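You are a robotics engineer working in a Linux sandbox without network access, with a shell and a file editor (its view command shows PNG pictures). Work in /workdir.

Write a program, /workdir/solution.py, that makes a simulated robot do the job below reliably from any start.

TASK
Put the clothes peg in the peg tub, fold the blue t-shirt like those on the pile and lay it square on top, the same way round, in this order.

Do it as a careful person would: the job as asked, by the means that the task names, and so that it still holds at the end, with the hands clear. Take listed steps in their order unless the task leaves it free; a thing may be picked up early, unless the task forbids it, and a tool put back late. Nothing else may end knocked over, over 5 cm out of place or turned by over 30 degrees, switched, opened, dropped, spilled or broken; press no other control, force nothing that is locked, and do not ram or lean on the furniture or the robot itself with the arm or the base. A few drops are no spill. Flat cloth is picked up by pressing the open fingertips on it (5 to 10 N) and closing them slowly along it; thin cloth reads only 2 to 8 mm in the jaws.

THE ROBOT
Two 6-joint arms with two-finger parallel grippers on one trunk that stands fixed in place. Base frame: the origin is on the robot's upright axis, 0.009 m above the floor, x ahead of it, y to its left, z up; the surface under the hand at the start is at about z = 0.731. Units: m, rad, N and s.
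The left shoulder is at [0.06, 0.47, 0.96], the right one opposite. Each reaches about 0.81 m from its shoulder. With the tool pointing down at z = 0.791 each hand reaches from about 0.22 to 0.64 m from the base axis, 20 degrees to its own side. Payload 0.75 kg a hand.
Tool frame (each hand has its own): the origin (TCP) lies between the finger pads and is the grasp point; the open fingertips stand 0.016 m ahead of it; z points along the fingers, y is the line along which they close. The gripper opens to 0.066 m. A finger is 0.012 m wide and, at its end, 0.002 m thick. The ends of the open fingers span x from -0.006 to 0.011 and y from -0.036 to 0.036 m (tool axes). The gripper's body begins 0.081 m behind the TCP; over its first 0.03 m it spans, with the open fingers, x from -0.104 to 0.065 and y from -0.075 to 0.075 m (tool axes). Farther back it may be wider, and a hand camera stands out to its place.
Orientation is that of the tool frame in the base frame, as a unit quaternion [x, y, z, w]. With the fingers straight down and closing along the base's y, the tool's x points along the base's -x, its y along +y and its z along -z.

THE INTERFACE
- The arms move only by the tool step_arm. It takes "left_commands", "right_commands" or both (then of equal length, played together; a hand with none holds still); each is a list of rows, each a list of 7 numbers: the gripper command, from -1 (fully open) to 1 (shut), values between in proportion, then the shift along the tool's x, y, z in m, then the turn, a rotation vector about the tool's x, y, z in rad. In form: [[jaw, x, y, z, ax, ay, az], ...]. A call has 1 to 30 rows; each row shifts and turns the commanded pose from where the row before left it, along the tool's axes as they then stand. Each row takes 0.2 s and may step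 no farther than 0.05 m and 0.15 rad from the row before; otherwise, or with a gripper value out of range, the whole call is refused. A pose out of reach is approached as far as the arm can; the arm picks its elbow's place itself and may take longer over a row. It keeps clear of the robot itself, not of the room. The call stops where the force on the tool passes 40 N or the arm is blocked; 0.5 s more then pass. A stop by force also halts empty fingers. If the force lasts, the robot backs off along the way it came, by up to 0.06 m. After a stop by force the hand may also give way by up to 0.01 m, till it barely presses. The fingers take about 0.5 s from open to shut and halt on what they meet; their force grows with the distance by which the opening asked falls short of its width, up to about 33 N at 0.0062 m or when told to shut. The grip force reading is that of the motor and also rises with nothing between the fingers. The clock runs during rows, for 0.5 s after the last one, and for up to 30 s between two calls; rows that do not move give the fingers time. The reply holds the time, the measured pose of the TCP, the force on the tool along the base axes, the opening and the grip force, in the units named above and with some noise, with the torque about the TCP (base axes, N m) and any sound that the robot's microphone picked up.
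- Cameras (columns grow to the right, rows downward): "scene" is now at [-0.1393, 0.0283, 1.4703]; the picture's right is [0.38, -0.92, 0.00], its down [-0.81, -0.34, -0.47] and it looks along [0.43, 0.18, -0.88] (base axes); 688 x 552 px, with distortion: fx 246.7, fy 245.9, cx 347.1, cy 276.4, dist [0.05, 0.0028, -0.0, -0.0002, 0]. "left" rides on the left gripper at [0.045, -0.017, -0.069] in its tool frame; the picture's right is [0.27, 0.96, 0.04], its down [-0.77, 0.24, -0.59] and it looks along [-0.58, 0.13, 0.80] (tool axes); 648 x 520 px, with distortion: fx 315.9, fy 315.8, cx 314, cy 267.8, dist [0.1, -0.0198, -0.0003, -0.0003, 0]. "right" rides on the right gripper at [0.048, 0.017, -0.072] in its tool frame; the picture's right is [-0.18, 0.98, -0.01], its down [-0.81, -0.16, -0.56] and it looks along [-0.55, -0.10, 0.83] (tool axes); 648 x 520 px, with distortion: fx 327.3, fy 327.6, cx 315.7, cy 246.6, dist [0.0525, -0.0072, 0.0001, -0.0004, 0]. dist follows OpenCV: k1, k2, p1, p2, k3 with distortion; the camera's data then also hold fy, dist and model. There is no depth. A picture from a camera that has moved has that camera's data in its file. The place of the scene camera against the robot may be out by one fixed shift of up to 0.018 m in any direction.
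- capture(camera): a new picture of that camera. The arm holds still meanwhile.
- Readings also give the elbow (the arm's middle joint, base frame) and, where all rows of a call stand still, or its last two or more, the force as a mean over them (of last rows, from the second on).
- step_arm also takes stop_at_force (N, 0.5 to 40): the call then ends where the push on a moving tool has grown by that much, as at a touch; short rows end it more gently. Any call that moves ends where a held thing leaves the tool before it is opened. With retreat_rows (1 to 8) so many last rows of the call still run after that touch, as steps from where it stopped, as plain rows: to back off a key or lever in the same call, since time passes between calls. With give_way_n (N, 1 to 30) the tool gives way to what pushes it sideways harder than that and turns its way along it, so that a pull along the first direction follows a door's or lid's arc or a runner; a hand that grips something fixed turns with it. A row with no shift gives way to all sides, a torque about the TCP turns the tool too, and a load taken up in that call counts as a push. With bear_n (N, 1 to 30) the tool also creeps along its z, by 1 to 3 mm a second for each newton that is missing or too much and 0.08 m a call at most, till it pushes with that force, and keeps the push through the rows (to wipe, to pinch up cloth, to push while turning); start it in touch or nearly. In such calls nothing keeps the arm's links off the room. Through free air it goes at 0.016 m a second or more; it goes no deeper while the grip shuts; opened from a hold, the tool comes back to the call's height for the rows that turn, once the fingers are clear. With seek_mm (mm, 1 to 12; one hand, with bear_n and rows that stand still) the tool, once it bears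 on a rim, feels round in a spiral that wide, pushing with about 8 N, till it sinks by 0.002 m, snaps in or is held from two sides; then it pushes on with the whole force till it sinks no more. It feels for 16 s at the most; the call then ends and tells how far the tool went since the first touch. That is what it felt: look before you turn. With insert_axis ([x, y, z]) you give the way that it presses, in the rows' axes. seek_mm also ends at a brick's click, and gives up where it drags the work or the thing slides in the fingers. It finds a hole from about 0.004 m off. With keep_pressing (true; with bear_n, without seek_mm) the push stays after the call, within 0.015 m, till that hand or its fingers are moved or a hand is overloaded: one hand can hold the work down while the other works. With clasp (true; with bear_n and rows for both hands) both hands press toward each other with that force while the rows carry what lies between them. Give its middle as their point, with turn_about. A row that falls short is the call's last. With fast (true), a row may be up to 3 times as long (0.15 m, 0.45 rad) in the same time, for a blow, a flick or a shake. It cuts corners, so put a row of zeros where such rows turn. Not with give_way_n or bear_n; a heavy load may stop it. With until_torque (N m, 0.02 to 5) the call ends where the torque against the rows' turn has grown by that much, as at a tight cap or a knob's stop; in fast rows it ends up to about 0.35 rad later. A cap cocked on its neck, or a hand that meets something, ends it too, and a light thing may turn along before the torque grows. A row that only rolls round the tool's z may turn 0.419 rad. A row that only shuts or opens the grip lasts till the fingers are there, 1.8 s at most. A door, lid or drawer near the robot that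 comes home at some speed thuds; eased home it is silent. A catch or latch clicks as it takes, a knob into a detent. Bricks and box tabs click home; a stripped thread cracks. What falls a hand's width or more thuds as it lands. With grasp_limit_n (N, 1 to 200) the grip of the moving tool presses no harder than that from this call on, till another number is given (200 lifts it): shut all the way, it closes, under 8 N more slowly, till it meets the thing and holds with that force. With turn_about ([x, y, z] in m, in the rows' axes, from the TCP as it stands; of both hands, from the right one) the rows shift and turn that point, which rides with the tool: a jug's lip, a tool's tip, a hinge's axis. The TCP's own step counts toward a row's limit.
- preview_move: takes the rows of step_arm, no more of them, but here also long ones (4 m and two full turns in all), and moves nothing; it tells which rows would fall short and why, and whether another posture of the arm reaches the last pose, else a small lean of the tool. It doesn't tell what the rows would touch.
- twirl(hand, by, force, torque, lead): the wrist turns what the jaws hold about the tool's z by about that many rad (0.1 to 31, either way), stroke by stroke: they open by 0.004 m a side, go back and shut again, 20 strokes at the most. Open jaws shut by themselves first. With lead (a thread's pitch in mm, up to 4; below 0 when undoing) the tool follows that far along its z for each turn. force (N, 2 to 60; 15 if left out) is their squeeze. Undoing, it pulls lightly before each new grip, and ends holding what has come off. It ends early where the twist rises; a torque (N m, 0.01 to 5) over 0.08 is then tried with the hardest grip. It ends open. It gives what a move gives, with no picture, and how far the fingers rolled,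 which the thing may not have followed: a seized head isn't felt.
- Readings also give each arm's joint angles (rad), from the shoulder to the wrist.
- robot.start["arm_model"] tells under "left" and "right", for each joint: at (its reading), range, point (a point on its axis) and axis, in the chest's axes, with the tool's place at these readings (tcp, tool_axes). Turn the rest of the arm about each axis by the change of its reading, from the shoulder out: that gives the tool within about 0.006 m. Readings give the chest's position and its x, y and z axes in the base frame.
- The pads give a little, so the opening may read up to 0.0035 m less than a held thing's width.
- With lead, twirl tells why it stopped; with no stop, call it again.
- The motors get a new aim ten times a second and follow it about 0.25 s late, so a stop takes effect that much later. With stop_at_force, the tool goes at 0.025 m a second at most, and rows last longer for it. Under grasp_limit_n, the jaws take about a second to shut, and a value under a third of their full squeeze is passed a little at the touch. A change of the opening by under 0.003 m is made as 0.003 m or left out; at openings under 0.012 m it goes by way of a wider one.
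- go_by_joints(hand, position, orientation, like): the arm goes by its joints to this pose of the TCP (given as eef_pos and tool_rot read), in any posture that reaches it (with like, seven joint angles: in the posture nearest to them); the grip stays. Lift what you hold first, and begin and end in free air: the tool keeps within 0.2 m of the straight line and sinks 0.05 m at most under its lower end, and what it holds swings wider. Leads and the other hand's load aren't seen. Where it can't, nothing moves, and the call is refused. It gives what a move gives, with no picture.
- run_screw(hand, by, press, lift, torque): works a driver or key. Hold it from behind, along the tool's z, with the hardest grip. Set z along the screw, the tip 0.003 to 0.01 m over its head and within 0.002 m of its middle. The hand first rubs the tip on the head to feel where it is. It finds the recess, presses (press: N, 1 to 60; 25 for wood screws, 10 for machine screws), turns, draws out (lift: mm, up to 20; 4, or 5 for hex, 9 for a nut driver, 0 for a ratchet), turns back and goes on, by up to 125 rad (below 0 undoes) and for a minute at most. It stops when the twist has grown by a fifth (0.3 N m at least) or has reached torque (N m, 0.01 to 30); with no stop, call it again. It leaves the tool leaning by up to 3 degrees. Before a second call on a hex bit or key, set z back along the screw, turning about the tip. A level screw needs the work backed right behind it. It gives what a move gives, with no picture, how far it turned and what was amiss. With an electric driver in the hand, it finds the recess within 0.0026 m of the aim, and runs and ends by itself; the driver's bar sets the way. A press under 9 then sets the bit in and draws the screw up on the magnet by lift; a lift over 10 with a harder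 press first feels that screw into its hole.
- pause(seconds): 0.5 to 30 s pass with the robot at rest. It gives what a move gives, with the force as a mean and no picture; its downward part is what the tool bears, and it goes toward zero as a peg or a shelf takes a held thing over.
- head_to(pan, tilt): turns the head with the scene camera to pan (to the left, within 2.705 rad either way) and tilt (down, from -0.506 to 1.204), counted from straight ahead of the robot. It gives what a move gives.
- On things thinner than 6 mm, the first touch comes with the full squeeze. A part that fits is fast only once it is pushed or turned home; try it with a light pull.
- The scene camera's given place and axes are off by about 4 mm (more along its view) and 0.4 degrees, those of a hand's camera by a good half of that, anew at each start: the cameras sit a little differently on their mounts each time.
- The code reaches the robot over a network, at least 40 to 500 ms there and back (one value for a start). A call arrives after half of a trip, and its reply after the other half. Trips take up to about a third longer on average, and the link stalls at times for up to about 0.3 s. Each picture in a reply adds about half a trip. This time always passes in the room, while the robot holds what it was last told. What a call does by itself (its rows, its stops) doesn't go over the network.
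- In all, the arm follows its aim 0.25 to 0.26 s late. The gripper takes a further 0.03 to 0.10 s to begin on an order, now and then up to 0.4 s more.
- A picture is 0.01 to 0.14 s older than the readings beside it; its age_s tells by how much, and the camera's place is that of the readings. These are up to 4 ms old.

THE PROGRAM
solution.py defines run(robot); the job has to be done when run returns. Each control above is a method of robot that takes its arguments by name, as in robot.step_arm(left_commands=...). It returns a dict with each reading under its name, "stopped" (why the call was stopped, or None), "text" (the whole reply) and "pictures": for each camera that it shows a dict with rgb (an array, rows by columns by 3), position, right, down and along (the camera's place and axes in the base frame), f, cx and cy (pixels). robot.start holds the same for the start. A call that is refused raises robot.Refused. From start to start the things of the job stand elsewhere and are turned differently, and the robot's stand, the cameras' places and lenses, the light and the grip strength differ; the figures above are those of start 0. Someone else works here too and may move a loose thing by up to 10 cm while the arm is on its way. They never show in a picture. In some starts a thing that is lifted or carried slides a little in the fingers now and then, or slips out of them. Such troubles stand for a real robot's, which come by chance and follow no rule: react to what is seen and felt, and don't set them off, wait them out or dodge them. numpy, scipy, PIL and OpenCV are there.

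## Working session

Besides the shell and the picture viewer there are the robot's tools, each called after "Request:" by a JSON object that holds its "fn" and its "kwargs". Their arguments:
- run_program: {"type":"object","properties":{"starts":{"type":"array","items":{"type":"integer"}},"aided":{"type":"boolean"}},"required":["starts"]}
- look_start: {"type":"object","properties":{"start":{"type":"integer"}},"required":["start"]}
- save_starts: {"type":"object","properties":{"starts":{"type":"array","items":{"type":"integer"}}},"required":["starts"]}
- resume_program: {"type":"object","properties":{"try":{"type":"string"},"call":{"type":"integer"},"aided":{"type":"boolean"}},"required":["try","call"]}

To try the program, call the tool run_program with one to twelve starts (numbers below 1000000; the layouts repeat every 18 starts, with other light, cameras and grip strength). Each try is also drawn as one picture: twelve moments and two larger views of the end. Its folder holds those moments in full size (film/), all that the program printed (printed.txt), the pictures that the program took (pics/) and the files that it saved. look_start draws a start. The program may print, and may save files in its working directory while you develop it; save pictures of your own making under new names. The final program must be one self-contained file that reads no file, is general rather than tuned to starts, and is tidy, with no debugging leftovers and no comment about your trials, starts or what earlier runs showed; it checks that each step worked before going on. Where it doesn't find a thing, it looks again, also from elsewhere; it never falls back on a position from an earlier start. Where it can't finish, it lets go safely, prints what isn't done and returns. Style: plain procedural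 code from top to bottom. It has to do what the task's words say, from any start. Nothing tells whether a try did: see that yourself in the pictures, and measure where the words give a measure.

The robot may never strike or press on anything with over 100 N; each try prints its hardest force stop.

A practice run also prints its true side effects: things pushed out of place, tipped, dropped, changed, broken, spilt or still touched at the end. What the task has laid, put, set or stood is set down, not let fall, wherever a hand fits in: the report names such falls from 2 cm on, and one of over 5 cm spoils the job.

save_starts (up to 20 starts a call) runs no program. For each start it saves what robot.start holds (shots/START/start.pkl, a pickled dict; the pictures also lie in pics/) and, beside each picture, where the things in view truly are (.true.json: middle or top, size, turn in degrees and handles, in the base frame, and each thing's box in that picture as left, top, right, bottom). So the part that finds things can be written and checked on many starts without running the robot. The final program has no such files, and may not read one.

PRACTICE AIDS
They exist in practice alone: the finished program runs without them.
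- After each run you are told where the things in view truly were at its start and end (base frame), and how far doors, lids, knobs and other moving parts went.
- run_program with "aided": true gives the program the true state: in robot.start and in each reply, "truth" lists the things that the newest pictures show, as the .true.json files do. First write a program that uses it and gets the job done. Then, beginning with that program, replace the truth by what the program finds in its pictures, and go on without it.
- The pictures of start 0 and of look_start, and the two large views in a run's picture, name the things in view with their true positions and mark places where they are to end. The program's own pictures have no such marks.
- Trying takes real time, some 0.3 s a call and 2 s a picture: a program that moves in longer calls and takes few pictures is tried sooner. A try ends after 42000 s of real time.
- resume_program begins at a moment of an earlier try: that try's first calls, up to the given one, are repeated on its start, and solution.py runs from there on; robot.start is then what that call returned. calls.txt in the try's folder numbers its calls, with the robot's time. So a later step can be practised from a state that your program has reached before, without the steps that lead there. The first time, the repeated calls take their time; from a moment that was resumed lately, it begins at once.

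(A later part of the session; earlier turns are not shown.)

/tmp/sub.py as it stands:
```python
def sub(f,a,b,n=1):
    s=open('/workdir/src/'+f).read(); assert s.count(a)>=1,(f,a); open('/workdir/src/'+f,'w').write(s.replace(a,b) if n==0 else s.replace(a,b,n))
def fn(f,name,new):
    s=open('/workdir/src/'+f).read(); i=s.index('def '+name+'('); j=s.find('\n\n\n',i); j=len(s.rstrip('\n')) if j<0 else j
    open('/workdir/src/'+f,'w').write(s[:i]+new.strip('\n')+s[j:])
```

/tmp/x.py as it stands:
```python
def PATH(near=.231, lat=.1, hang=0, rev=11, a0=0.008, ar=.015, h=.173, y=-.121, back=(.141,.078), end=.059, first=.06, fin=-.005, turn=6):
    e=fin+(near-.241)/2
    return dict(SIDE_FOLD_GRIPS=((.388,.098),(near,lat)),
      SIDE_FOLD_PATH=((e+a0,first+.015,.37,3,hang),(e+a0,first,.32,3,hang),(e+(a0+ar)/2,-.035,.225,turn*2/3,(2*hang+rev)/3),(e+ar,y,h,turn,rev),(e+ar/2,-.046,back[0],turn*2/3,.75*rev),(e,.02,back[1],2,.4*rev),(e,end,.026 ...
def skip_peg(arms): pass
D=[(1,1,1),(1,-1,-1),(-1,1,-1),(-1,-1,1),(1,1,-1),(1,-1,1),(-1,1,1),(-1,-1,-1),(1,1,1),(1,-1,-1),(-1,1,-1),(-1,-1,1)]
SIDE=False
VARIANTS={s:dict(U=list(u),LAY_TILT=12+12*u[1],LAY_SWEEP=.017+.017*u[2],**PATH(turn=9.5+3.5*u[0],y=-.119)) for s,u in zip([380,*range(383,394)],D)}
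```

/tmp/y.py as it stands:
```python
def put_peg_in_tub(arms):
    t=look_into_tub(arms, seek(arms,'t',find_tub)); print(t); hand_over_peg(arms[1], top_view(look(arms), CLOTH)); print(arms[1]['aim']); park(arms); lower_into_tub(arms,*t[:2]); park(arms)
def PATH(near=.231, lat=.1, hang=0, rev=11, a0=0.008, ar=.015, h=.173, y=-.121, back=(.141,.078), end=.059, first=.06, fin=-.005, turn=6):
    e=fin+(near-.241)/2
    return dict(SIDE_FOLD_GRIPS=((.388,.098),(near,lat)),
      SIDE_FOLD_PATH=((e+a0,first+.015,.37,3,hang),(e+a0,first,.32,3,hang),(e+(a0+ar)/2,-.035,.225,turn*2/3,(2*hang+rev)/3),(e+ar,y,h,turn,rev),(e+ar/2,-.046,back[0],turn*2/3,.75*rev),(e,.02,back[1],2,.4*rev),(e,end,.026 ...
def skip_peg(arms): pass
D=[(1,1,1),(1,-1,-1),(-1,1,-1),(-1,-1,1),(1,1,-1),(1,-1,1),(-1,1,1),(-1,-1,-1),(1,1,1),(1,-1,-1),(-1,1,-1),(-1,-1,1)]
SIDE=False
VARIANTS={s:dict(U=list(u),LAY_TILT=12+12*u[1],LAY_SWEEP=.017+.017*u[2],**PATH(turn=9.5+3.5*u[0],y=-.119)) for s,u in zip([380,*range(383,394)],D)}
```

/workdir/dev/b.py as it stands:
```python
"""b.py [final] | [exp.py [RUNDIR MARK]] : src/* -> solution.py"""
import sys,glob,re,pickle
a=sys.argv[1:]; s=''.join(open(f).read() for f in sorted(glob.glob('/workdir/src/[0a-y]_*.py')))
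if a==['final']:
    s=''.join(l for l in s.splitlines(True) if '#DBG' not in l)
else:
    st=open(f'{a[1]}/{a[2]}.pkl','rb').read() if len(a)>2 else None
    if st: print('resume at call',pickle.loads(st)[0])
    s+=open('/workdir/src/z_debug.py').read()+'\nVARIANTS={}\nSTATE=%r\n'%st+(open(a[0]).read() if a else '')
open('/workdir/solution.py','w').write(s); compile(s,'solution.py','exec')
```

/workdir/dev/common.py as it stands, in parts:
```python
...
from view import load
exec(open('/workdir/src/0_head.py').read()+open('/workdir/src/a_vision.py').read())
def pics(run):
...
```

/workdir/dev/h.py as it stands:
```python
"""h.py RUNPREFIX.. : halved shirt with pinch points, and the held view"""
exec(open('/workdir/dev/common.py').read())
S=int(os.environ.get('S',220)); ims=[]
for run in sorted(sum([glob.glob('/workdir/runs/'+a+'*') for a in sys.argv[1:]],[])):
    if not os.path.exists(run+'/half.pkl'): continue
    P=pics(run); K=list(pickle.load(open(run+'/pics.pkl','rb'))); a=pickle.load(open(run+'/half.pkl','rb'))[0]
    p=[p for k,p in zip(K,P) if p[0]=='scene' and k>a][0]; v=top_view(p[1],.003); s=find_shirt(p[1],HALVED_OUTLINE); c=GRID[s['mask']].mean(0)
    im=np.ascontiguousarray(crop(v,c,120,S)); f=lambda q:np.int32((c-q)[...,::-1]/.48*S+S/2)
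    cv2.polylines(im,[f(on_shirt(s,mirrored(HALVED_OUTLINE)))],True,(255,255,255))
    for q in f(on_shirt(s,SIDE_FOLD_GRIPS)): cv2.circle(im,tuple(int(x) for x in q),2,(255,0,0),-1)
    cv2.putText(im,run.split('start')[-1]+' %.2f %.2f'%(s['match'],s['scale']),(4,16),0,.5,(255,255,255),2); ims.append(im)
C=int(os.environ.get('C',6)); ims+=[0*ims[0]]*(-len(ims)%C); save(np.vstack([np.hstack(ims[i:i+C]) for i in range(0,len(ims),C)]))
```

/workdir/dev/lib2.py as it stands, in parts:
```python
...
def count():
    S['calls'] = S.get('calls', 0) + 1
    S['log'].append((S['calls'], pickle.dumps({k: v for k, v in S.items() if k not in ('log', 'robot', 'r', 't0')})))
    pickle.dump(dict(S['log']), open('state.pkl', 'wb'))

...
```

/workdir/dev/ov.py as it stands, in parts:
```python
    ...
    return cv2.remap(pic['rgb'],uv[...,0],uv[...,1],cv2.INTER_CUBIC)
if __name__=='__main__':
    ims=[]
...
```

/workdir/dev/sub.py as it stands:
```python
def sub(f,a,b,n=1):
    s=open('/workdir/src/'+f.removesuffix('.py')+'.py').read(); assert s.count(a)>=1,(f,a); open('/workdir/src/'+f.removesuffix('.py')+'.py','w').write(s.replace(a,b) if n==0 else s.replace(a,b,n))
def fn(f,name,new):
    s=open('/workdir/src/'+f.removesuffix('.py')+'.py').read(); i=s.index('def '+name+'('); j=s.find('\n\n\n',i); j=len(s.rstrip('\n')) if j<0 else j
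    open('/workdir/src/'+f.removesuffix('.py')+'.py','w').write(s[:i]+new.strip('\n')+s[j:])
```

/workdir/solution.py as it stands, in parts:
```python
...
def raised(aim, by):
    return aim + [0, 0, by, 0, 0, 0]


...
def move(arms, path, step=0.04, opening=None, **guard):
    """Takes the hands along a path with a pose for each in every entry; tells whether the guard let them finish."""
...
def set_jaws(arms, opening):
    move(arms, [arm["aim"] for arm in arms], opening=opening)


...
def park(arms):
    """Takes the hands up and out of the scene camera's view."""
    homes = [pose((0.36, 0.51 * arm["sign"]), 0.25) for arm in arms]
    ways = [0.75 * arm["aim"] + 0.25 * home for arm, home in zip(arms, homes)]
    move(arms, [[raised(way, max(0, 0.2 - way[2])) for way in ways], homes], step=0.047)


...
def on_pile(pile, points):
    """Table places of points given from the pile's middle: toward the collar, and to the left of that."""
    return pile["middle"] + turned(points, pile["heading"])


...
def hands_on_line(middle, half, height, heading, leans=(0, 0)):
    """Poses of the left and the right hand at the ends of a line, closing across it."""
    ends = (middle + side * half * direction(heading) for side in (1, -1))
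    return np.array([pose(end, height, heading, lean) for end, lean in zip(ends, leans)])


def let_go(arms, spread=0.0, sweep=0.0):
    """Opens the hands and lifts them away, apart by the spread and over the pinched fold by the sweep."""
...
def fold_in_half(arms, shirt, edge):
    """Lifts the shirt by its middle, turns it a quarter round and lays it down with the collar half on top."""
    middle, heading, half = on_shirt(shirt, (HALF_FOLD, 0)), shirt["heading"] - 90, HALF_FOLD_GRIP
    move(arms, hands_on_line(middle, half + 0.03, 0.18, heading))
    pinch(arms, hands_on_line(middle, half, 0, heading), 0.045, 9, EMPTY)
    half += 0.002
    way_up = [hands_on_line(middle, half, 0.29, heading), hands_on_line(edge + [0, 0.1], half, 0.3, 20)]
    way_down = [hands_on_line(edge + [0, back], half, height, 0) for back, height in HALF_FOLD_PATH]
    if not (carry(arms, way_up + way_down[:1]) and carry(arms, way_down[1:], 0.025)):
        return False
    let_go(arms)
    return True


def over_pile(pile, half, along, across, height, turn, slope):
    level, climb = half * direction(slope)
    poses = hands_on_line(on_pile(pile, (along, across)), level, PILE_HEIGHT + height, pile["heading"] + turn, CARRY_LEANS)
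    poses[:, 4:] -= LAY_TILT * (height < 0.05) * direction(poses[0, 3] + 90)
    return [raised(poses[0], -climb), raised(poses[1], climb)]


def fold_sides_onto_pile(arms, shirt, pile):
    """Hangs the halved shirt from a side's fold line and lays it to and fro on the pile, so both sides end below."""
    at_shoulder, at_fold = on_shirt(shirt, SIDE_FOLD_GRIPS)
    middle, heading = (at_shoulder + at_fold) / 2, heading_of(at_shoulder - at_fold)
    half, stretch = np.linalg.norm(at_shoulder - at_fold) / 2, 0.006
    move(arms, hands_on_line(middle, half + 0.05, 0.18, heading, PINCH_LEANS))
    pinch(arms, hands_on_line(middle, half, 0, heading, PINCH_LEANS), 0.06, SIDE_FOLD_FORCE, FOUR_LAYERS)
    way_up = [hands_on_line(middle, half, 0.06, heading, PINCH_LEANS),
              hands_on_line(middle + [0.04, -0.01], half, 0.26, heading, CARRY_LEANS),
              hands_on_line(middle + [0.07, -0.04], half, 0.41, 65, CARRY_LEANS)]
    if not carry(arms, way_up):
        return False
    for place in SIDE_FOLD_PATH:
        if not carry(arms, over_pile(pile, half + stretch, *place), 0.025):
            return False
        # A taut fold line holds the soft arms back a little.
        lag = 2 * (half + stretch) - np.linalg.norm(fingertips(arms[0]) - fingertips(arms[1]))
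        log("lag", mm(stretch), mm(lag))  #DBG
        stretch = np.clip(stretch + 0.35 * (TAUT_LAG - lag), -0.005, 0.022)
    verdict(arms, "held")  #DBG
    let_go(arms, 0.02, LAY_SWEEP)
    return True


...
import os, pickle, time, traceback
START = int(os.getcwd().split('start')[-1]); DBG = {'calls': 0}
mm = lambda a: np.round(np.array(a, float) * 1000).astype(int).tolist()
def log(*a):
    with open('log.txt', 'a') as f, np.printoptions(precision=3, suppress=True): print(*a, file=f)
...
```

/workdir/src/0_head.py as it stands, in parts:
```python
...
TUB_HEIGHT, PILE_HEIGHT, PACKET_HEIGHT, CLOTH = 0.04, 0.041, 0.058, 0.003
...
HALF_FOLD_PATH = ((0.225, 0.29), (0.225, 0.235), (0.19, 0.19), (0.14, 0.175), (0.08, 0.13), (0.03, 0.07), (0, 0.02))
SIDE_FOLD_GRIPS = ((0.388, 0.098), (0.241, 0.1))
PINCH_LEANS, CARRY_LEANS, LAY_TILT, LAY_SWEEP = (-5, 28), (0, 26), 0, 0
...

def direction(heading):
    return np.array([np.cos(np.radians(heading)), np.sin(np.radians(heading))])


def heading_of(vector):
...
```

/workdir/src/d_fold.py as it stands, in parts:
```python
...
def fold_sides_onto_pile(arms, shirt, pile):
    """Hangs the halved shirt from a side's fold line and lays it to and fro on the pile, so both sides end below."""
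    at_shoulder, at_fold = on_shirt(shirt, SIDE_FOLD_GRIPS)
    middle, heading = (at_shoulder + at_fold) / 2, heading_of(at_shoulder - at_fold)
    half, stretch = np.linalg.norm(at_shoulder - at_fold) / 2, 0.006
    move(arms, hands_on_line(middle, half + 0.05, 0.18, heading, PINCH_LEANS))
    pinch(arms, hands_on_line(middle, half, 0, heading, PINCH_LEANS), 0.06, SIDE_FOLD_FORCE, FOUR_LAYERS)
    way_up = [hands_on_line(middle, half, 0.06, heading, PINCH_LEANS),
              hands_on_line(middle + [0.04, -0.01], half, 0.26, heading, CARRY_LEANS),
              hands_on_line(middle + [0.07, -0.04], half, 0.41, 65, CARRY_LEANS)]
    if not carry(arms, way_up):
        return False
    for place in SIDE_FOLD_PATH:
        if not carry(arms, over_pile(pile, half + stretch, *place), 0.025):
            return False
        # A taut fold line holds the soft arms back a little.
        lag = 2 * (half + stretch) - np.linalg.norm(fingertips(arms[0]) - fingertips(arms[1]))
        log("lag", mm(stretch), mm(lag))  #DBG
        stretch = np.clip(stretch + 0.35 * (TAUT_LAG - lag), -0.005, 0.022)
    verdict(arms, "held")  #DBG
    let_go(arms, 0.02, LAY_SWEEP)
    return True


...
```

View /workdir/dev/t.png

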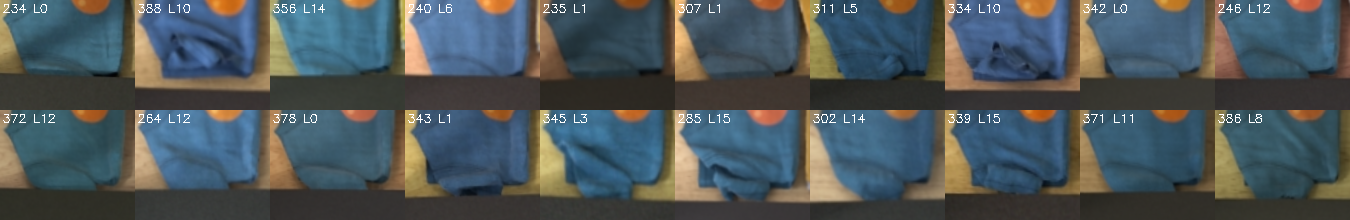

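```bash
cd /workdir; cat > dev/tc.py <<'EOF'
import sys,glob,re,numpy as np
A=[]
for run in sorted(sum([glob.glob('/workdir/runs/'+a+'*') for a in sys.argv[1:]],[])):
    m=re.search(r'TRUE laid (.*) neck (.*) own',open(run+'/log.txt').read())
    if m: A.append(np.r_[np.ravel(eval(m[1])),eval(m[2])])
print('true corners+neck median',np.median(A,0),'\nmad',np.median(abs(A-np.median(A,0)),0))
EOF
python3 dev/tc.py 032 033; cat > /tmp/ed.py <<'EOF'
exec(open('/workdir/dev/sub.py').read())
import re
s=open('/workdir/src/0_head.py').read(); i=s.index('SIDE_FOLD_GRIPS'); j=s.index('\n\n\ndef direction')
s=s[:i]+'''SIDE_FOLD_GRIPS = ((0.388, 0.093), (0.231, 0.093))
SIDE_FOLD_FORCE, SEVERAL_LAYERS, TAUT_LAG = 13, 0.004, 0.013
PINCH_LEANS, CARRY_LEANS = (-5, 28), (0, 26)
# The held fold's way over the pile: along it, to its left and above it, then in degrees the fold's turn, its slope
# and the tilt of the hands.
SIDE_FOLD_PATH = ((-0.002, 0.072, 0.37, 3, 0, 0),
                  (-0.002, 0.06, 0.315, 3, 0, 0),
                  (0.002, -0.033, 0.222, 5, 4, 0),
                  (0.005, -0.115, 0.173, 8, 11, 0),
                  (-0.002, -0.041, 0.141, 5, 8, 0),
                  (-0.01, 0.025, 0.078, 2, 4, 8),
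                  (-0.01, 0.064, 0.026, 1, 0, 24))'''+s[j:]
open('/workdir/src/0_head.py','w').write(s)
fn('d_fold','let_go','''def let_go(arms, spread):
    set_jaws(arms, 0.03)
    apart = spread * direction(arms[0]["aim"][3])
    move(arms, [arm["aim"] + [*(arm["sign"] * apart), 0.08, 0, 0, 0] for arm in arms], step=0.025)
    park(arms)
''')
sub('d_fold','let_go(arms)','let_go(arms, 0)'); sub('d_fold','let_go(arms, 0.02, LAY_SWEEP)','let_go(arms, 0.02)')
fn('d_fold','over_pile','''def over_pile(pile, half, along, across, height, turn, slope, tilt):
    level, climb = half * direction(slope)
    heading = pile["heading"] + turn
    poses = hands_on_line(on_pile(pile, (along, across)), level, PILE_HEIGHT + height, heading, CARRY_LEANS)
    poses[:, 4:] += tilt * direction(heading - 90)
    return [raised(poses[0], -climb), raised(poses[1], climb)]
''')
EOF
python3 /tmp/ed.py; echo "SIDE=True" > /tmp/x.py; cat /tmp/e.py /tmp/x.py > /tmp/y.py; python3 dev/b.py /tmp/y.py; python3 dev/dry.py runs/019_start121 | tail -3 | cut -c1-200; python3 dev/b.py /tmp/x.py; python3 -c "
exec(open('solution.py').read().split('import os, pickle')[0]); print(over_pile({'middle':np.array([.4,-.1]),'heading':3},.08,*SIDE_FOLD_PATH[-1]))"
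```

```text
true corners+neck median [ -85.  -89.  103.  -60.   80.   85. -110.   61.  110.   -9.] 
mad [49. 17.  7. 58. 22. 10.  4. 54.  3.  8.]
FAILED the pile could not be slid to its place
end wall 16

[array([  0.46646933,  -0.03103055,   0.067     ,   4.        ,
         1.67415537, -23.94153721]), array([  0.30685908,  -0.04219159,   0.067     ,   4.        ,
        27.61082068, -22.12786889])]
```

Request:
{"fn": "run_program", "kwargs": {"starts": [394,395,396,397,398,399,400,401,402,403,404,406], "aided": true}}

```text
start 394: the program ran to its end; ended at 222 s after 130 calls; force stops 0; side effects: tee pile was pushed out of place; picture: runs/034_start394/film.png
truly, at the start (base frame, m): clothes peg middle [0.557, -0.142, 0.741], turned 7.0 degrees; peg tub top [0.534, 0.378, 0.737], turned -54.0 degrees; blue t-shirt middle [0.433, 0.049, 0.735], its own corners (two of the hem, then the upper outer ends) [[0.668, -0.113, 0.735], [0.541, 0.128, 0.751], [0.319, 0.301, 0.735], [0.321, -0.203, 0.736]], the middle of its top edge [0.233, 0.049, 0.735], 100% lying open; oil bottle middle [0.33, 0.399, 0.785], turned -108.0 degrees; peg tub middle [0.534, 0.378, 0.754], turned -54.0 degrees; vinegar bottle middle [0.465, 0.475, 0.785], turned -64.0 degrees; shaker cap middle [0.258, 0.444, 0.742], turned -117.0 degrees; folded yellow t-shirt middle [0.451, -0.335, 0.764], turned -85.0 degrees; folded white t-shirt middle [0.451, -0.329, 0.743], turned -88.0 degrees; shaker cap middle [0.227, 0.545, 0.742], turned -36.0 degrees
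truly, at the end (base frame, m): clothes peg middle [0.53, 0.377, 0.746], turned -149.0 degrees; peg tub top [0.534, 0.378, 0.737], turned -54.0 degrees; blue t-shirt middle [0.397, 0.146, 0.739], its own corners (two of the hem, then the upper outer ends) [[0.244, 0.229, 0.735], [0.515, 0.21, 0.734], [0.563, 0.153, 0.734], [0.224, 0.166, 0.734]], the middle of its top edge [0.404, 0.271, 0.735], 56% lying open; oil bottle middle [0.33, 0.399, 0.785], turned -108.0 degrees; folded yellow t-shirt middle [0.42, -0.082, 0.764], turned -72.0 degrees; shaker cap middle [0.258, 0.444, 0.742], turned -117.0 degrees; vinegar bottle middle [0.465, 0.475, 0.785], turned -64.0 degrees; peg tub middle [0.534, 0.378, 0.754], turned -54.0 degrees; shaker cap middle [0.227, 0.545, 0.742], turned -36.0 degrees; red cap middle [0.532, 0.517, 0.743], turned -55.0 degrees; cruet stand middle [0.379, 0.61, 0.803], turned -75.0 degrees; pepper shaker middle [0.227, 0.615, 0.759], turned -119.0 degrees; salt shaker middle [0.242, 0.681, 0.759], turned -44.0 degrees

start 395: the program ran to its end; ended at 260 s after 127 calls; force stops 0; side effects: tee pile was pushed out of place; picture: runs/034_start395/film.png
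truly, at the start (base frame, m): clothes peg middle [0.574, -0.193, 0.755], turned 0.0 degrees; peg tub top [0.531, 0.345, 0.751], turned -101.0 degrees; blue t-shirt middle [0.429, 0.012, 0.75], its own corners (two of the hem, then the upper outer ends) [[0.668, -0.145, 0.748], [0.533, 0.052, 0.758], [0.312, 0.266, 0.749], [0.323, -0.239, 0.749]], the middle of its top edge [0.23, 0.011, 0.748], 98% lying open; oil bottle middle [0.334, 0.398, 0.799], turned -66.0 degrees; folded yellow t-shirt middle [0.441, -0.367, 0.778], turned -84.0 degrees; folded white t-shirt middle [0.441, -0.362, 0.757], turned -87.0 degrees; vinegar bottle middle [0.422, 0.408, 0.799], turned -111.0 degrees; shaker cap middle [0.244, 0.393, 0.756], turned -78.0 degrees; peg tub middle [0.531, 0.345, 0.767], turned -101.0 degrees; shaker cap middle [0.228, 0.489, 0.756], turned -98.0 degrees
truly, at the end (base frame, m): clothes peg middle [0.527, 0.351, 0.759], turned 171.0 degrees; peg tub top [0.536, 0.344, 0.751], turned -101.0 degrees; blue t-shirt middle [0.407, 0.141, 0.755], its own corners (two of the hem, then the upper outer ends) [[0.236, 0.223, 0.748], [0.55, 0.202, 0.749], [0.582, 0.13, 0.747], [0.218, 0.163, 0.748]], the middle of its top edge [0.416, 0.266, 0.748], 56% lying open; folded yellow t-shirt middle [0.408, -0.08, 0.778], turned -76.0 degrees; oil bottle middle [0.334, 0.398, 0.799], turned -66.0 degrees; vinegar bottle middle [0.422, 0.408, 0.799], turned -111.0 degrees; shaker cap middle [0.244, 0.393, 0.756], turned -78.0 degrees; peg tub middle [0.536, 0.344, 0.767], turned -101.0 degrees; shaker cap middle [0.228, 0.489, 0.756], turned -98.0 degrees; red cap middle [0.541, 0.479, 0.757], turned -115.0 degrees; cruet stand middle [0.383, 0.575, 0.817], turned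 -99.0 degrees; pepper shaker middle [0.234, 0.597, 0.773], turned -39.0 degrees; salt shaker middle [0.289, 0.646, 0.773], turned -130.0 degrees; green cap middle [0.499, 0.601, 0.757], turned -127.0 degrees

start 396: the program ran to its end; ended at 181 s after 109 calls; force stops 0; side effects: tee pile was pushed out of place; picture: runs/034_start396/film.png
truly, at the start (base frame, m): clothes peg middle [0.473, -0.148, 0.739], turned -20.0 degrees; peg tub top [0.525, 0.372, 0.735], turned -113.0 degrees; blue t-shirt middle [0.422, 0.097, 0.734], its own corners (two of the hem, then the upper outer ends) [[0.66, -0.057, 0.733], [0.641, 0.274, 0.733], [0.289, 0.337, 0.733], [0.39, -0.059, 0.757]], the middle of its top edge [0.221, 0.079, 0.733], 100% lying open; peg tub middle [0.525, 0.372, 0.752], turned -113.0 degrees; vinegar bottle middle [0.403, 0.491, 0.787], turned -99.0 degrees; oil bottle middle [0.29, 0.473, 0.787], turned -74.0 degrees; shaker cap middle [0.227, 0.518, 0.741], turned -61.0 degrees; folded yellow t-shirt middle [0.413, -0.313, 0.762], turned -79.0 degrees; folded white t-shirt middle [0.412, -0.306, 0.741], turned -82.0 degrees; red cap middle [0.48, 0.6, 0.742], turned -106.0 degrees
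truly, at the end (base frame, m): clothes peg middle [0.522, 0.376, 0.744], turned 156.0 degrees; peg tub top [0.525, 0.372, 0.735], turned -113.0 degrees; blue t-shirt middle [0.41, 0.116, 0.738], its own corners (two of the hem, then the upper outer ends) [[0.251, 0.217, 0.733], [0.572, 0.188, 0.732], [0.591, 0.124, 0.732], [0.179, 0.136, 0.734]], the middle of its top edge [0.406, 0.237, 0.733], 55% lying open; folded yellow t-shirt middle [0.392, -0.095, 0.762], turned -89.0 degrees; oil bottle middle [0.29, 0.473, 0.787], turned -74.0 degrees; peg tub middle [0.525, 0.372, 0.752], turned -113.0 degrees; vinegar bottle middle [0.403, 0.491, 0.787], turned -99.0 degrees; shaker cap middle [0.199, 0.46, 0.741], turned -94.0 degrees; shaker cap middle [0.227, 0.518, 0.741], turned -61.0 degrees; red cap middle [0.48, 0.6, 0.742], turned -106.0 degrees; pepper shaker middle [0.191, 0.628, 0.759], turned -115.0 degrees

start 397: the program ran to its end; ended at 185 s after 127 calls; force stops 0; side effects: tee pile was pushed out of place; picture: runs/034_start397/film.png
truly, at the start (base frame, m): clothes peg middle [0.644, -0.111, 0.742], turned 12.0 degrees; peg tub top [0.457, 0.377, 0.737], turned -50.0 degrees; blue t-shirt middle [0.414, 0.082, 0.736], its own corners (two of the hem, then the upper outer ends) [[0.658, -0.051, 0.735], [0.618, 0.278, 0.735], [0.378, 0.163, 0.748], [0.321, -0.174, 0.735]], the middle of its top edge [0.213, 0.07, 0.735], 95% lying open; folded yellow t-shirt middle [0.395, -0.312, 0.764], turned -77.0 degrees; peg tub middle [0.457, 0.377, 0.752], turned -50.0 degrees; oil bottle middle [0.283, 0.422, 0.786], turned -77.0 degrees; folded white t-shirt middle [0.394, -0.304, 0.743], turned -79.0 degrees; vinegar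 bottle middle [0.372, 0.475, 0.786], turned -89.0 degrees; red cap middle [0.425, 0.536, 0.744], turned -118.0 degrees
truly, at the end (base frame, m): clothes peg middle [0.453, 0.371, 0.745], turned -140.0 degrees; peg tub top [0.457, 0.377, 0.737], turned -50.0 degrees; blue t-shirt middle [0.408, 0.121, 0.74], its own corners (two of the hem, then the upper outer ends) [[0.242, 0.208, 0.735], [0.563, 0.199, 0.734], [0.647, 0.14, 0.74], [0.226, 0.127, 0.734]], the middle of its top edge [0.412, 0.248, 0.735], 56% lying open; folded yellow t-shirt middle [0.355, -0.089, 0.764], turned -85.0 degrees; oil bottle middle [0.283, 0.422, 0.786], turned -77.0 degrees; peg tub middle [0.457, 0.377, 0.752], turned -50.0 degrees; vinegar bottle middle [0.372, 0.475, 0.786], turned -89.0 degrees; shaker cap middle [0.182, 0.466, 0.742], turned -96.0 degrees; red cap middle [0.425, 0.536, 0.744], turned -118.0 degrees; shaker cap middle [0.156, 0.538, 0.742], turned -78.0 degrees; cruet stand middle [0.3, 0.626, 0.804], turned -84.0 degrees; pepper shaker middle [0.163, 0.62, 0.76], turned -71.0 degrees

start 398: the program ran to its end; ended at 216 s after 133 calls; force stops 0; side effects: tee pile was pushed out of place; picture: runs/034_start398/film.png
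truly, at the start (base frame, m): clothes peg middle [0.546, -0.133, 0.743], turned 3.0 degrees; peg tub top [0.541, 0.366, 0.739], turned -102.0 degrees; blue t-shirt middle [0.438, 0.065, 0.737], its own corners (two of the hem, then the upper outer ends) [[0.673, -0.096, 0.737], [0.666, 0.236, 0.737], [0.318, 0.315, 0.738], [0.328, -0.189, 0.738]], the middle of its top edge [0.235, 0.061, 0.737], 100% lying open; folded yellow t-shirt middle [0.37, -0.349, 0.766], turned -97.0 degrees; folded white t-shirt middle [0.368, -0.352, 0.745], turned -100.0 degrees; oil bottle middle [0.385, 0.476, 0.79], turned -104.0 degrees; shaker cap middle [0.246, 0.43, 0.745], turned -131.0 degrees; peg tub middle [0.541, 0.366, 0.754], turned -102.0 degrees; vinegar bottle middle [0.465, 0.481, 0.79], turned -73.0 degrees
truly, at the end (base frame, m): clothes peg middle [0.539, 0.366, 0.747], turned 171.0 degrees; peg tub top [0.542, 0.365, 0.739], turned -102.0 degrees; blue t-shirt middle [0.409, 0.119, 0.743], its own corners (two of the hem, then the upper outer ends) [[0.235, 0.197, 0.737], [0.562, 0.211, 0.736], [0.604, 0.111, 0.736], [0.223, 0.142, 0.736]], the middle of its top edge [0.421, 0.245, 0.737], 56% lying open; folded yellow t-shirt middle [0.384, -0.096, 0.766], turned -90.0 degrees; shaker cap middle [0.246, 0.43, 0.745], turned -131.0 degrees; oil bottle middle [0.385, 0.476, 0.79], turned -104.0 degrees; peg tub middle [0.542, 0.365, 0.754], turned -102.0 degrees; vinegar bottle middle [0.465, 0.481, 0.79], turned -73.0 degrees; shaker cap middle [0.225, 0.555, 0.745], turned -72.0 degrees; cruet stand middle [0.378, 0.609, 0.809], turned -89.0 degrees; pepper shaker middle [0.256, 0.617, 0.763], turned -100.0 degrees; red cap middle [0.538, 0.557, 0.746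], turned -97.0 degrees

start 399: the program ran to its end; ended at 208 s after 139 calls; force stops 0; side effects: tee pile was pushed out of place; picture: runs/034_start399/film.png
truly, at the start (base frame, m): clothes peg middle [0.485, -0.141, 0.743], turned -14.0 degrees; peg tub top [0.563, 0.371, 0.739], turned -56.0 degrees; blue t-shirt middle [0.428, 0.075, 0.739], its own corners (two of the hem, then the upper outer ends) [[0.664, -0.081, 0.737], [0.643, 0.25, 0.737], [0.29, 0.312, 0.737], [0.368, -0.065, 0.763]], the middle of its top edge [0.224, 0.053, 0.737], 94% lying open; vinegar bottle middle [0.426, 0.437, 0.786], turned -137.0 degrees; oil bottle middle [0.339, 0.437, 0.786], turned -117.0 degrees; peg tub middle [0.563, 0.371, 0.755], turned -56.0 degrees; folded yellow t-shirt middle [0.405, -0.332, 0.766], turned -72.0 degrees; folded white t-shirt middle [0.403, -0.323, 0.745], turned -75.0 degrees; shaker cap middle [0.233, 0.454, 0.744], turned -75.0 degrees; shaker cap middle [0.237, 0.524, 0.744], turned -95.0 degrees; red cap middle [0.471, 0.603, 0.745], turned -105.0 degrees
truly, at the end (base frame, m): clothes peg middle [0.564, 0.372, 0.747], turned -148.0 degrees; peg tub top [0.566, 0.371, 0.739], turned -57.0 degrees; blue t-shirt middle [0.403, 0.113, 0.742], its own corners (two of the hem, then the upper outer ends) [[0.237, 0.199, 0.737], [0.555, 0.201, 0.736], [0.581, 0.116, 0.736], [0.229, 0.127, 0.736]], the middle of its top edge [0.406, 0.239, 0.737], 56% lying open; folded yellow t-shirt middle [0.37, -0.092, 0.766], turned -92.0 degrees; oil bottle middle [0.339, 0.437, 0.786], turned -117.0 degrees; vinegar bottle middle [0.426, 0.437, 0.786], turned -137.0 degrees; shaker cap middle [0.233, 0.454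, 0.744], turned -75.0 degrees; peg tub middle [0.566, 0.371, 0.755], turned -57.0 degrees; shaker cap middle [0.237, 0.524, 0.744], turned -95.0 degrees; pepper shaker middle [0.238, 0.615, 0.761], turned -68.0 degrees; cruet stand middle [0.351, 0.621, 0.803], turned -66.0 degrees; red cap middle [0.471, 0.603, 0.745], turned -105.0 degrees

start 400: the program ran to its end; ended at 246 s after 147 calls; force stops 0; side effects: tee pile was pushed out of place; picture: runs/034_start400/film.png
truly, at the start (base frame, m): clothes peg middle [0.592, -0.2, 0.746], turned -7.0 degrees; peg tub top [0.566, 0.3, 0.742], turned -87.0 degrees; blue t-shirt middle [0.417, 0.041, 0.741], its own corners (two of the hem, then the upper outer ends) [[0.644, -0.13, 0.74], [0.652, 0.202, 0.741], [0.308, 0.265, 0.746], [0.295, -0.207, 0.741]], the middle of its top edge [0.215, 0.048, 0.74], 100% lying open; peg tub middle [0.566, 0.3, 0.758], turned -87.0 degrees; vinegar bottle middle [0.375, 0.447, 0.788], turned -32.0 degrees; shaker cap middle [0.25, 0.414, 0.747], turned -47.0 degrees; oil bottle middle [0.304, 0.463, 0.788], turned -53.0 degrees; folded yellow t-shirt middle [0.38, -0.334, 0.77], turned -100.0 degrees; folded white t-shirt middle [0.378, -0.336, 0.748], turned -103.0 degrees; shaker cap middle [0.23, 0.499, 0.747], turned -134.0 degrees; red cap middle [0.542, 0.523, 0.748], turned -49.0 degrees
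truly, at the end (base frame, m): clothes peg middle [0.561, 0.295, 0.75], turned -178.0 degrees; peg tub top [0.566, 0.3, 0.742], turned -87.0 degrees; blue t-shirt middle [0.41, 0.129, 0.746], its own corners (two of the hem, then the upper outer ends) [[0.244, 0.223, 0.74], [0.568, 0.221, 0.74], [0.594, 0.143, 0.739], [0.217, 0.14, 0.739]], the middle of its top edge [0.415, 0.249, 0.74], 54% lying open; folded yellow t-shirt middle [0.394, -0.086, 0.77], turned -88.0 degrees; vinegar bottle middle [0.375, 0.447, 0.788], turned -32.0 degrees; shaker cap middle [0.25, 0.414, 0.747], turned -47.0 degrees; oil bottle middle [0.304, 0.463, 0.788], turned -53.0 degrees; peg tub middle [0.566, 0.3, 0.758], turned -87.0 degrees; shaker cap middle [0.23, 0.499, 0.747], turned -134.0 degrees; pepper shaker middle [0.238, 0.577, 0.763], turned -132.0 degrees; red cap middle [0.542, 0.523, 0.748], turned -49.0 degrees; cruet stand middle [0.415, 0.597, 0.804], turned -127.0 degrees; green cap middle [0.522, 0.578, 0.748], turned -40.0 degrees

start 401: the program ran to its end; ended at 229 s after 155 calls; force stops 0; side effects: tee pile was pushed out of place; picture: runs/034_start401/film.png
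truly, at the start (base frame, m): clothes peg middle [0.441, -0.19, 0.742], turned -42.0 degrees; peg tub top [0.654, 0.258, 0.737], turned -93.0 degrees; blue t-shirt middle [0.434, 0.04, 0.737], its own corners (two of the hem, then the upper outer ends) [[0.646, -0.152, 0.735], [0.675, 0.18, 0.736], [0.337, 0.294, 0.736], [0.27, -0.148, 0.735]], the middle of its top edge [0.285, 0.085, 0.745], 95% lying open; folded yellow t-shirt middle [0.377, -0.36, 0.765], turned -98.0 degrees; folded white t-shirt middle [0.375, -0.36, 0.744], turned -101.0 degrees; oil bottle middle [0.375, 0.422, 0.786], turned -102.0 degrees; vinegar bottle middle [0.472, 0.387, 0.786], turned -61.0 degrees; shaker cap middle [0.262, 0.411, 0.743], turned -105.0 degrees
truly, at the end (base frame, m): clothes peg middle [0.662, 0.261, 0.746], turned -180.0 degrees; peg tub top [0.658, 0.259, 0.737], turned -93.0 degrees; blue t-shirt middle [0.41, 0.127, 0.741], its own corners (two of the hem, then the upper outer ends) [[0.263, 0.174, 0.735], [0.562, 0.214, 0.735], [0.627, 0.135, 0.735], [0.177, 0.179, 0.725]], the middle of its top edge [0.422, 0.255, 0.736], 58% lying open; folded yellow t-shirt middle [0.391, -0.093, 0.765], turned -88.0 degrees; oil bottle middle [0.375, 0.422, 0.786], turned -102.0 degrees; shaker cap middle [0.262, 0.411, 0.743], turned -105.0 degrees; vinegar bottle middle [0.472, 0.387, 0.786], turned -61.0 degrees; shaker cap middle [0.267, 0.51, 0.743], turned -81.0 degrees; peg tub middle [0.658, 0.259, 0.752], turned -93.0 degrees; red cap middle [0.557, 0.5, 0.744], turned -35.0 degrees; pepper shaker middle [0.297, 0.613, 0.76], turned -96.0 degrees; cruet stand middle [0.424, 0.603, 0.804], turned -110.0 degrees

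start 402: the program ran to its end; ended at 207 s after 138 calls; force stops 0; side effects: tee pile was pushed out of place; picture: runs/034_start402/film.png
truly, at the start (base frame, m): clothes peg middle [0.554, -0.206, 0.743], turned 8.0 degrees; peg tub top [0.588, 0.268, 0.738], turned -111.0 degrees; blue t-shirt middle [0.446, 0.021, 0.736], its own corners (two of the hem, then the upper outer ends) [[0.664, -0.163, 0.736], [0.689, 0.169, 0.736], [0.35, 0.281, 0.737], [0.312, -0.222, 0.737]], the middle of its top edge [0.243, 0.036, 0.736], 100% lying open; folded yellow t-shirt middle [0.366, -0.365, 0.765], turned -94.0 degrees; folded white t-shirt middle [0.365, -0.362, 0.744], turned -97.0 degrees; oil bottle middle [0.403, 0.398, 0.788], turned -90.0 degrees; shaker cap middle [0.282, 0.401, 0.744], turned -75.0 degrees; vinegar bottle middle [0.507, 0.378, 0.788], turned -96.0 degrees; peg tub middle [0.588, 0.268, 0.754], turned -111.0 degrees
truly, at the end (base frame, m): clothes peg middle [0.594, 0.282, 0.747], turned 167.0 degrees; peg tub top [0.591, 0.277, 0.738], turned -110.0 degrees; blue t-shirt middle [0.405, 0.111, 0.742], its own corners (two of the hem, then the upper outer ends) [[0.24, 0.196, 0.736], [0.547, 0.167, 0.735], [0.588, 0.107, 0.735], [0.215, 0.122, 0.735]], the middle of its top edge [0.407, 0.237, 0.736], 56% lying open; folded yellow t-shirt middle [0.394, -0.101, 0.765], turned -92.0 degrees; oil bottle middle [0.403, 0.398, 0.788], turned -90.0 degrees; shaker cap middle [0.282, 0.401, 0.744], turned -75.0 degrees; vinegar bottle middle [0.507, 0.378, 0.788], turned -96.0 degrees; peg tub middle [0.591, 0.277, 0.754], turned -110.0 degrees; shaker cap middle [0.3, 0.518, 0.744], turned -109.0 degrees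; pepper shaker middle [0.326, 0.576, 0.761], turned -94.0 degrees; cruet stand middle [0.439, 0.568, 0.806], turned -94.0 degrees

start 403: the program ran to its end; ended at 227 s after 147 calls; force stops 0; side effects: tee pile was pushed out of place; picture: runs/034_start403/film.png
truly, at the start (base frame, m): clothes peg middle [0.531, -0.106, 0.747], turned -3.0 degrees; peg tub top [0.492, 0.349, 0.743], turned -72.0 degrees; blue t-shirt middle [0.413, 0.095, 0.741], its own corners (two of the hem, then the upper outer ends) [[0.656, -0.054, 0.74], [0.632, 0.278, 0.741], [0.28, 0.339, 0.742], [0.317, -0.165, 0.742]], the middle of its top edge [0.211, 0.081, 0.74], 100% lying open; oil bottle middle [0.293, 0.474, 0.795], turned -75.0 degrees; peg tub middle [0.492, 0.349, 0.758], turned -72.0 degrees; vinegar bottle middle [0.393, 0.504, 0.795], turned -79.0 degrees; shaker cap middle [0.236, 0.525, 0.749], turned -75.0 degrees; red cap middle [0.494, 0.567, 0.75], turned -41.0 degrees; cruet stand middle [0.33, 0.63, 0.814], turned -76.0 degrees; green cap middle [0.445, 0.658, 0.75], turned -74.0 degrees
truly, at the end (base frame, m): clothes peg middle [0.486, 0.344, 0.751], turned -160.0 degrees; peg tub top [0.492, 0.349, 0.743], turned -72.0 degrees; blue t-shirt middle [0.397, 0.158, 0.747], its own corners (two of the hem, then the upper outer ends) [[0.245, 0.252, 0.74], [0.518, 0.229, 0.74], [0.579, 0.152, 0.74], [0.227, 0.152, 0.74]], the middle of its top edge [0.4, 0.278, 0.74], 53% lying open; folded yellow t-shirt middle [0.425, -0.072, 0.77], turned -69.0 degrees; oil bottle middle [0.293, 0.474, 0.795], turned -75.0 degrees; peg tub middle [0.492, 0.349, 0.758], turned -72.0 degrees; shaker cap middle [0.196, 0.452, 0.749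], turned -84.0 degrees; vinegar bottle middle [0.393, 0.504, 0.795], turned -79.0 degrees; shaker cap middle [0.236, 0.525, 0.749], turned -75.0 degrees; red cap middle [0.494, 0.567, 0.75], turned -41.0 degrees; cruet stand middle [0.33, 0.63, 0.814], turned -76.0 degrees; pepper shaker middle [0.182, 0.627, 0.767], turned -80.0 degrees; green cap middle [0.445, 0.658, 0.75], turned -74.0 degrees

start 404: the program ran to its end; ended at 195 s after 122 calls; force stops 0; side effects: tee pile was pushed out of place; picture: runs/034_start404/film.png
truly, at the start (base frame, m): clothes peg middle [0.557, -0.214, 0.743], turned 4.0 degrees; peg tub top [0.546, 0.357, 0.74], turned -119.0 degrees; blue t-shirt middle [0.423, 0.035, 0.739], its own corners (two of the hem, then the upper outer ends) [[0.647, -0.137, 0.737], [0.655, 0.195, 0.737], [0.308, 0.286, 0.738], [0.38, -0.118, 0.762]], the middle of its top edge [0.223, 0.033, 0.737], 98% lying open; oil bottle middle [0.353, 0.422, 0.786], turned -133.0 degrees; vinegar bottle middle [0.444, 0.428, 0.786], turned -67.0 degrees; peg tub middle [0.546, 0.357, 0.756], turned -119.0 degrees; folded yellow t-shirt middle [0.329, -0.361, 0.767], turned -86.0 degrees; shaker cap middle [0.234, 0.447, 0.744], turned -44.0 degrees; folded white t-shirt middle [0.33, -0.355, 0.745], turned -89.0 degrees; red cap middle [0.491, 0.47, 0.746], turned -111.0 degrees; shaker cap middle [0.244, 0.534, 0.744], turned -78.0 degrees
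truly, at the end (base frame, m): clothes peg middle [0.546, 0.361, 0.747], turned 149.0 degrees; peg tub top [0.548, 0.357, 0.74], turned -119.0 degrees; blue t-shirt middle [0.428, 0.112, 0.742], its own corners (two of the hem, then the upper outer ends) [[0.265, 0.212, 0.737], [0.58, 0.19, 0.737], [0.597, 0.114, 0.736], [0.262, 0.157, 0.737]], the middle of its top edge [0.426, 0.229, 0.737], 52% lying open; oil bottle middle [0.353, 0.422, 0.786], turned -133.0 degrees; vinegar bottle middle [0.444, 0.428, 0.786], turned -67.0 degrees; peg tub middle [0.548, 0.357, 0.756], turned -119.0 degrees; shaker cap middle [0.234, 0.447, 0.744], turned -44.0 degrees; red cap middle [0.491, 0.47, 0.746], turned -111.0 degrees; shaker cap middle [0.244, 0.534, 0.744], turned -78.0 degrees; cruet stand middle [0.407, 0.59, 0.803], turned -78.0 degrees; pepper shaker middle [0.259, 0.594, 0.761], turned -58.0 degrees; green cap middle [0.524, 0.593, 0.746], turned -117.0 degrees

start 406: the program ran to its end; ended at 213 s after 118 calls; force stops 0; side effects: tee pile was pushed out of place; picture: runs/034_start406/film.png
truly, at the start (base frame, m): clothes peg middle [0.481, -0.145, 0.749], turned -36.0 degrees; peg tub top [0.57, 0.334, 0.745], turned -81.0 degrees; blue t-shirt middle [0.435, 0.069, 0.744], its own corners (two of the hem, then the upper outer ends) [[0.66, -0.109, 0.743], [0.671, 0.224, 0.743], [0.327, 0.32, 0.743], [0.313, -0.063, 0.762]], the middle of its top edge [0.233, 0.069, 0.743], 100% lying open; oil bottle middle [0.34, 0.419, 0.797], turned -100.0 degrees; peg tub middle [0.57, 0.334, 0.761], turned -81.0 degrees; folded yellow t-shirt middle [0.45, -0.346, 0.772], turned -89.0 degrees; folded white t-shirt middle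 [0.448, -0.342, 0.751], turned -92.0 degrees; shaker cap middle [0.254, 0.444, 0.751], turned -135.0 degrees; vinegar bottle middle [0.465, 0.495, 0.797], turned -93.0 degrees
truly, at the end (base frame, m): clothes peg middle [0.567, 0.338, 0.753], turned -164.0 degrees; peg tub top [0.57, 0.334, 0.745], turned -81.0 degrees; blue t-shirt middle [0.412, 0.154, 0.748], its own corners (two of the hem, then the upper outer ends) [[0.252, 0.247, 0.742], [0.576, 0.233, 0.742], [0.592, 0.152, 0.742], [0.189, 0.193, 0.741]], the middle of its top edge [0.413, 0.278, 0.743], 55% lying open; oil bottle middle [0.34, 0.419, 0.797], turned -100.0 degrees; folded yellow t-shirt middle [0.425, -0.069, 0.772], turned -74.0 degrees; shaker cap middle [0.254, 0.444, 0.751], turned -135.0 degrees; vinegar bottle middle [0.465, 0.495, 0.797], turned -93.0 degrees; peg tub middle [0.57, 0.334, 0.761], turned -81.0 degrees; shaker cap middle [0.267, 0.551, 0.751], turned -95.0 degrees; pepper shaker middle [0.253, 0.612, 0.769], turned -72.0 degrees; cruet stand middle [0.397, 0.637, 0.816], turned -97.0 degrees; red cap middle [0.541, 0.61, 0.752], turned -121.0 degrees
```

```bash
cd /workdir; tail -3 runs/034_start394/log.txt; sed -i 's/FOUR_LAYERS/SEVERAL_LAYERS/' src/d_fold.py; cat >> dev/b.py <<'EOF'
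import dis,builtins,types
ns={'__name__':'x'}; exec(s.replace("int(os.getcwd().split('start')[-1])",'0'),ns); used=set()
def walk(c):
    for i in dis.get_instructions(c):
        if i.opname in('LOAD_GLOBAL','LOAD_NAME'): used.add(i.argval)
    for k in c.co_consts:
        if isinstance(k,types.CodeType): walk(k)
walk(compile(s,'s','exec')); bad=[n for n in used if n not in ns and not hasattr(builtins,n)]
if bad: print('UNDEFINED',bad); open('/workdir/solution.py','w').write('def run(robot): pass\n')
if a==['final']: print('unused',[n for n in ns if n not in used and n[0]!='_' and n!='run'],'long',[i+1 for i,l in enumerate(s.split('\n')) if len(l)>120],'lines',s.count('\n'))
EOF
python3 dev/b.py final; python3 dev/b.py /tmp/x.py; S=230 python3 dev/h.py 034; grep -h PILE runs/034_start40[36]/log.txt runs/034_start394/log.txt| cut -c1-60
```

```text
NameError: name 'FOUR_LAYERS' is not defined

end wall 678
unused [] long [] lines 934
UNDEFINED ['resumed']
PILE seen [480, -294] 14 true [490, -296] 14.0 white [-1, 9]
PILE seen [458, -190] 18 true [466, -192] 18.0 white [-1, 3]
PILE seen [438, -132] 21 true [466, -192] 18.0 white [-1, 3]
PILE seen [418, -72] 22 true [466, -192] 18.0 white [-1, 3] 
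PILE seen [432, -336] 2 true [450, -346] 1.0 white [-2, 4] -
PILE seen [434, -234] 5 true [451, -241] 3.0 white [-1, 2] 2
PILE seen [426, -148] 11 true [442, -152] 10.0 white [0, 3] 
PILE seen [410, -68] 17 true [442, -152] 10.0 white [0, 3] 1
PILE seen [444, -330] 5 true [451, -335] 5.0 white [0, 6] -3
PILE seen [444, -244] 6 true [451, -248] 5.0 white [-2, 2] 0
PILE seen [434, -162] 12 true [440, -164] 11.0 white [-3, 4]
PILE seen [416, -82] 18 true [440, -164] 11.0 white [-3, 4] 
```

View /workdir/dev/t.png

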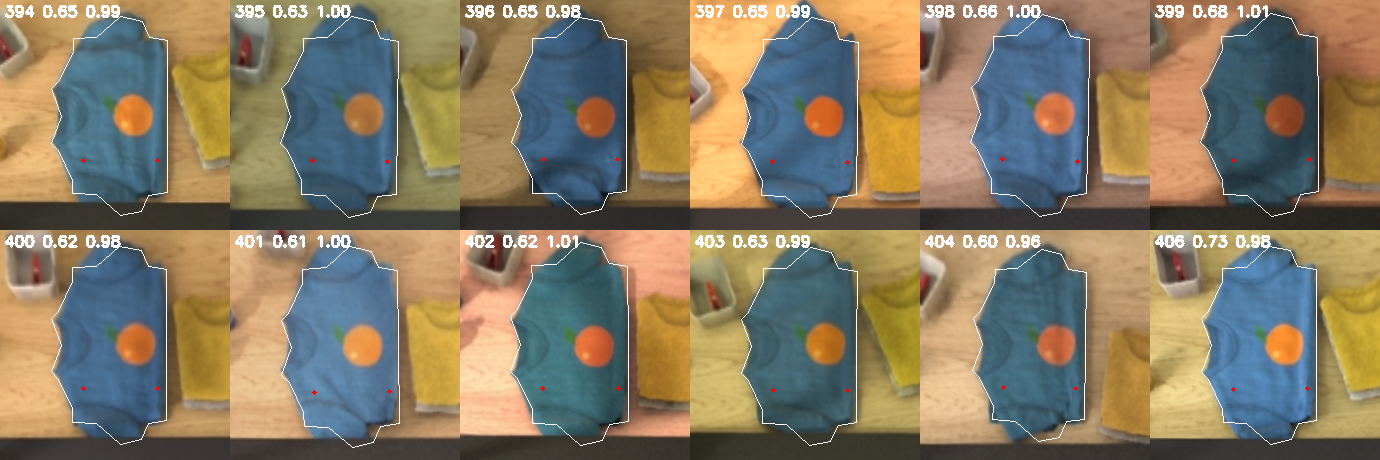

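```bash
cd /workdir; sed -i "s/if n not in ns and not hasattr(builtins,n)/if n not in ns and n!='resumed' and not hasattr(builtins,n)/" dev/b.py; python3 dev/b.py /tmp/x.py; wc -l solution.py
```

```text
1039 solution.py
```

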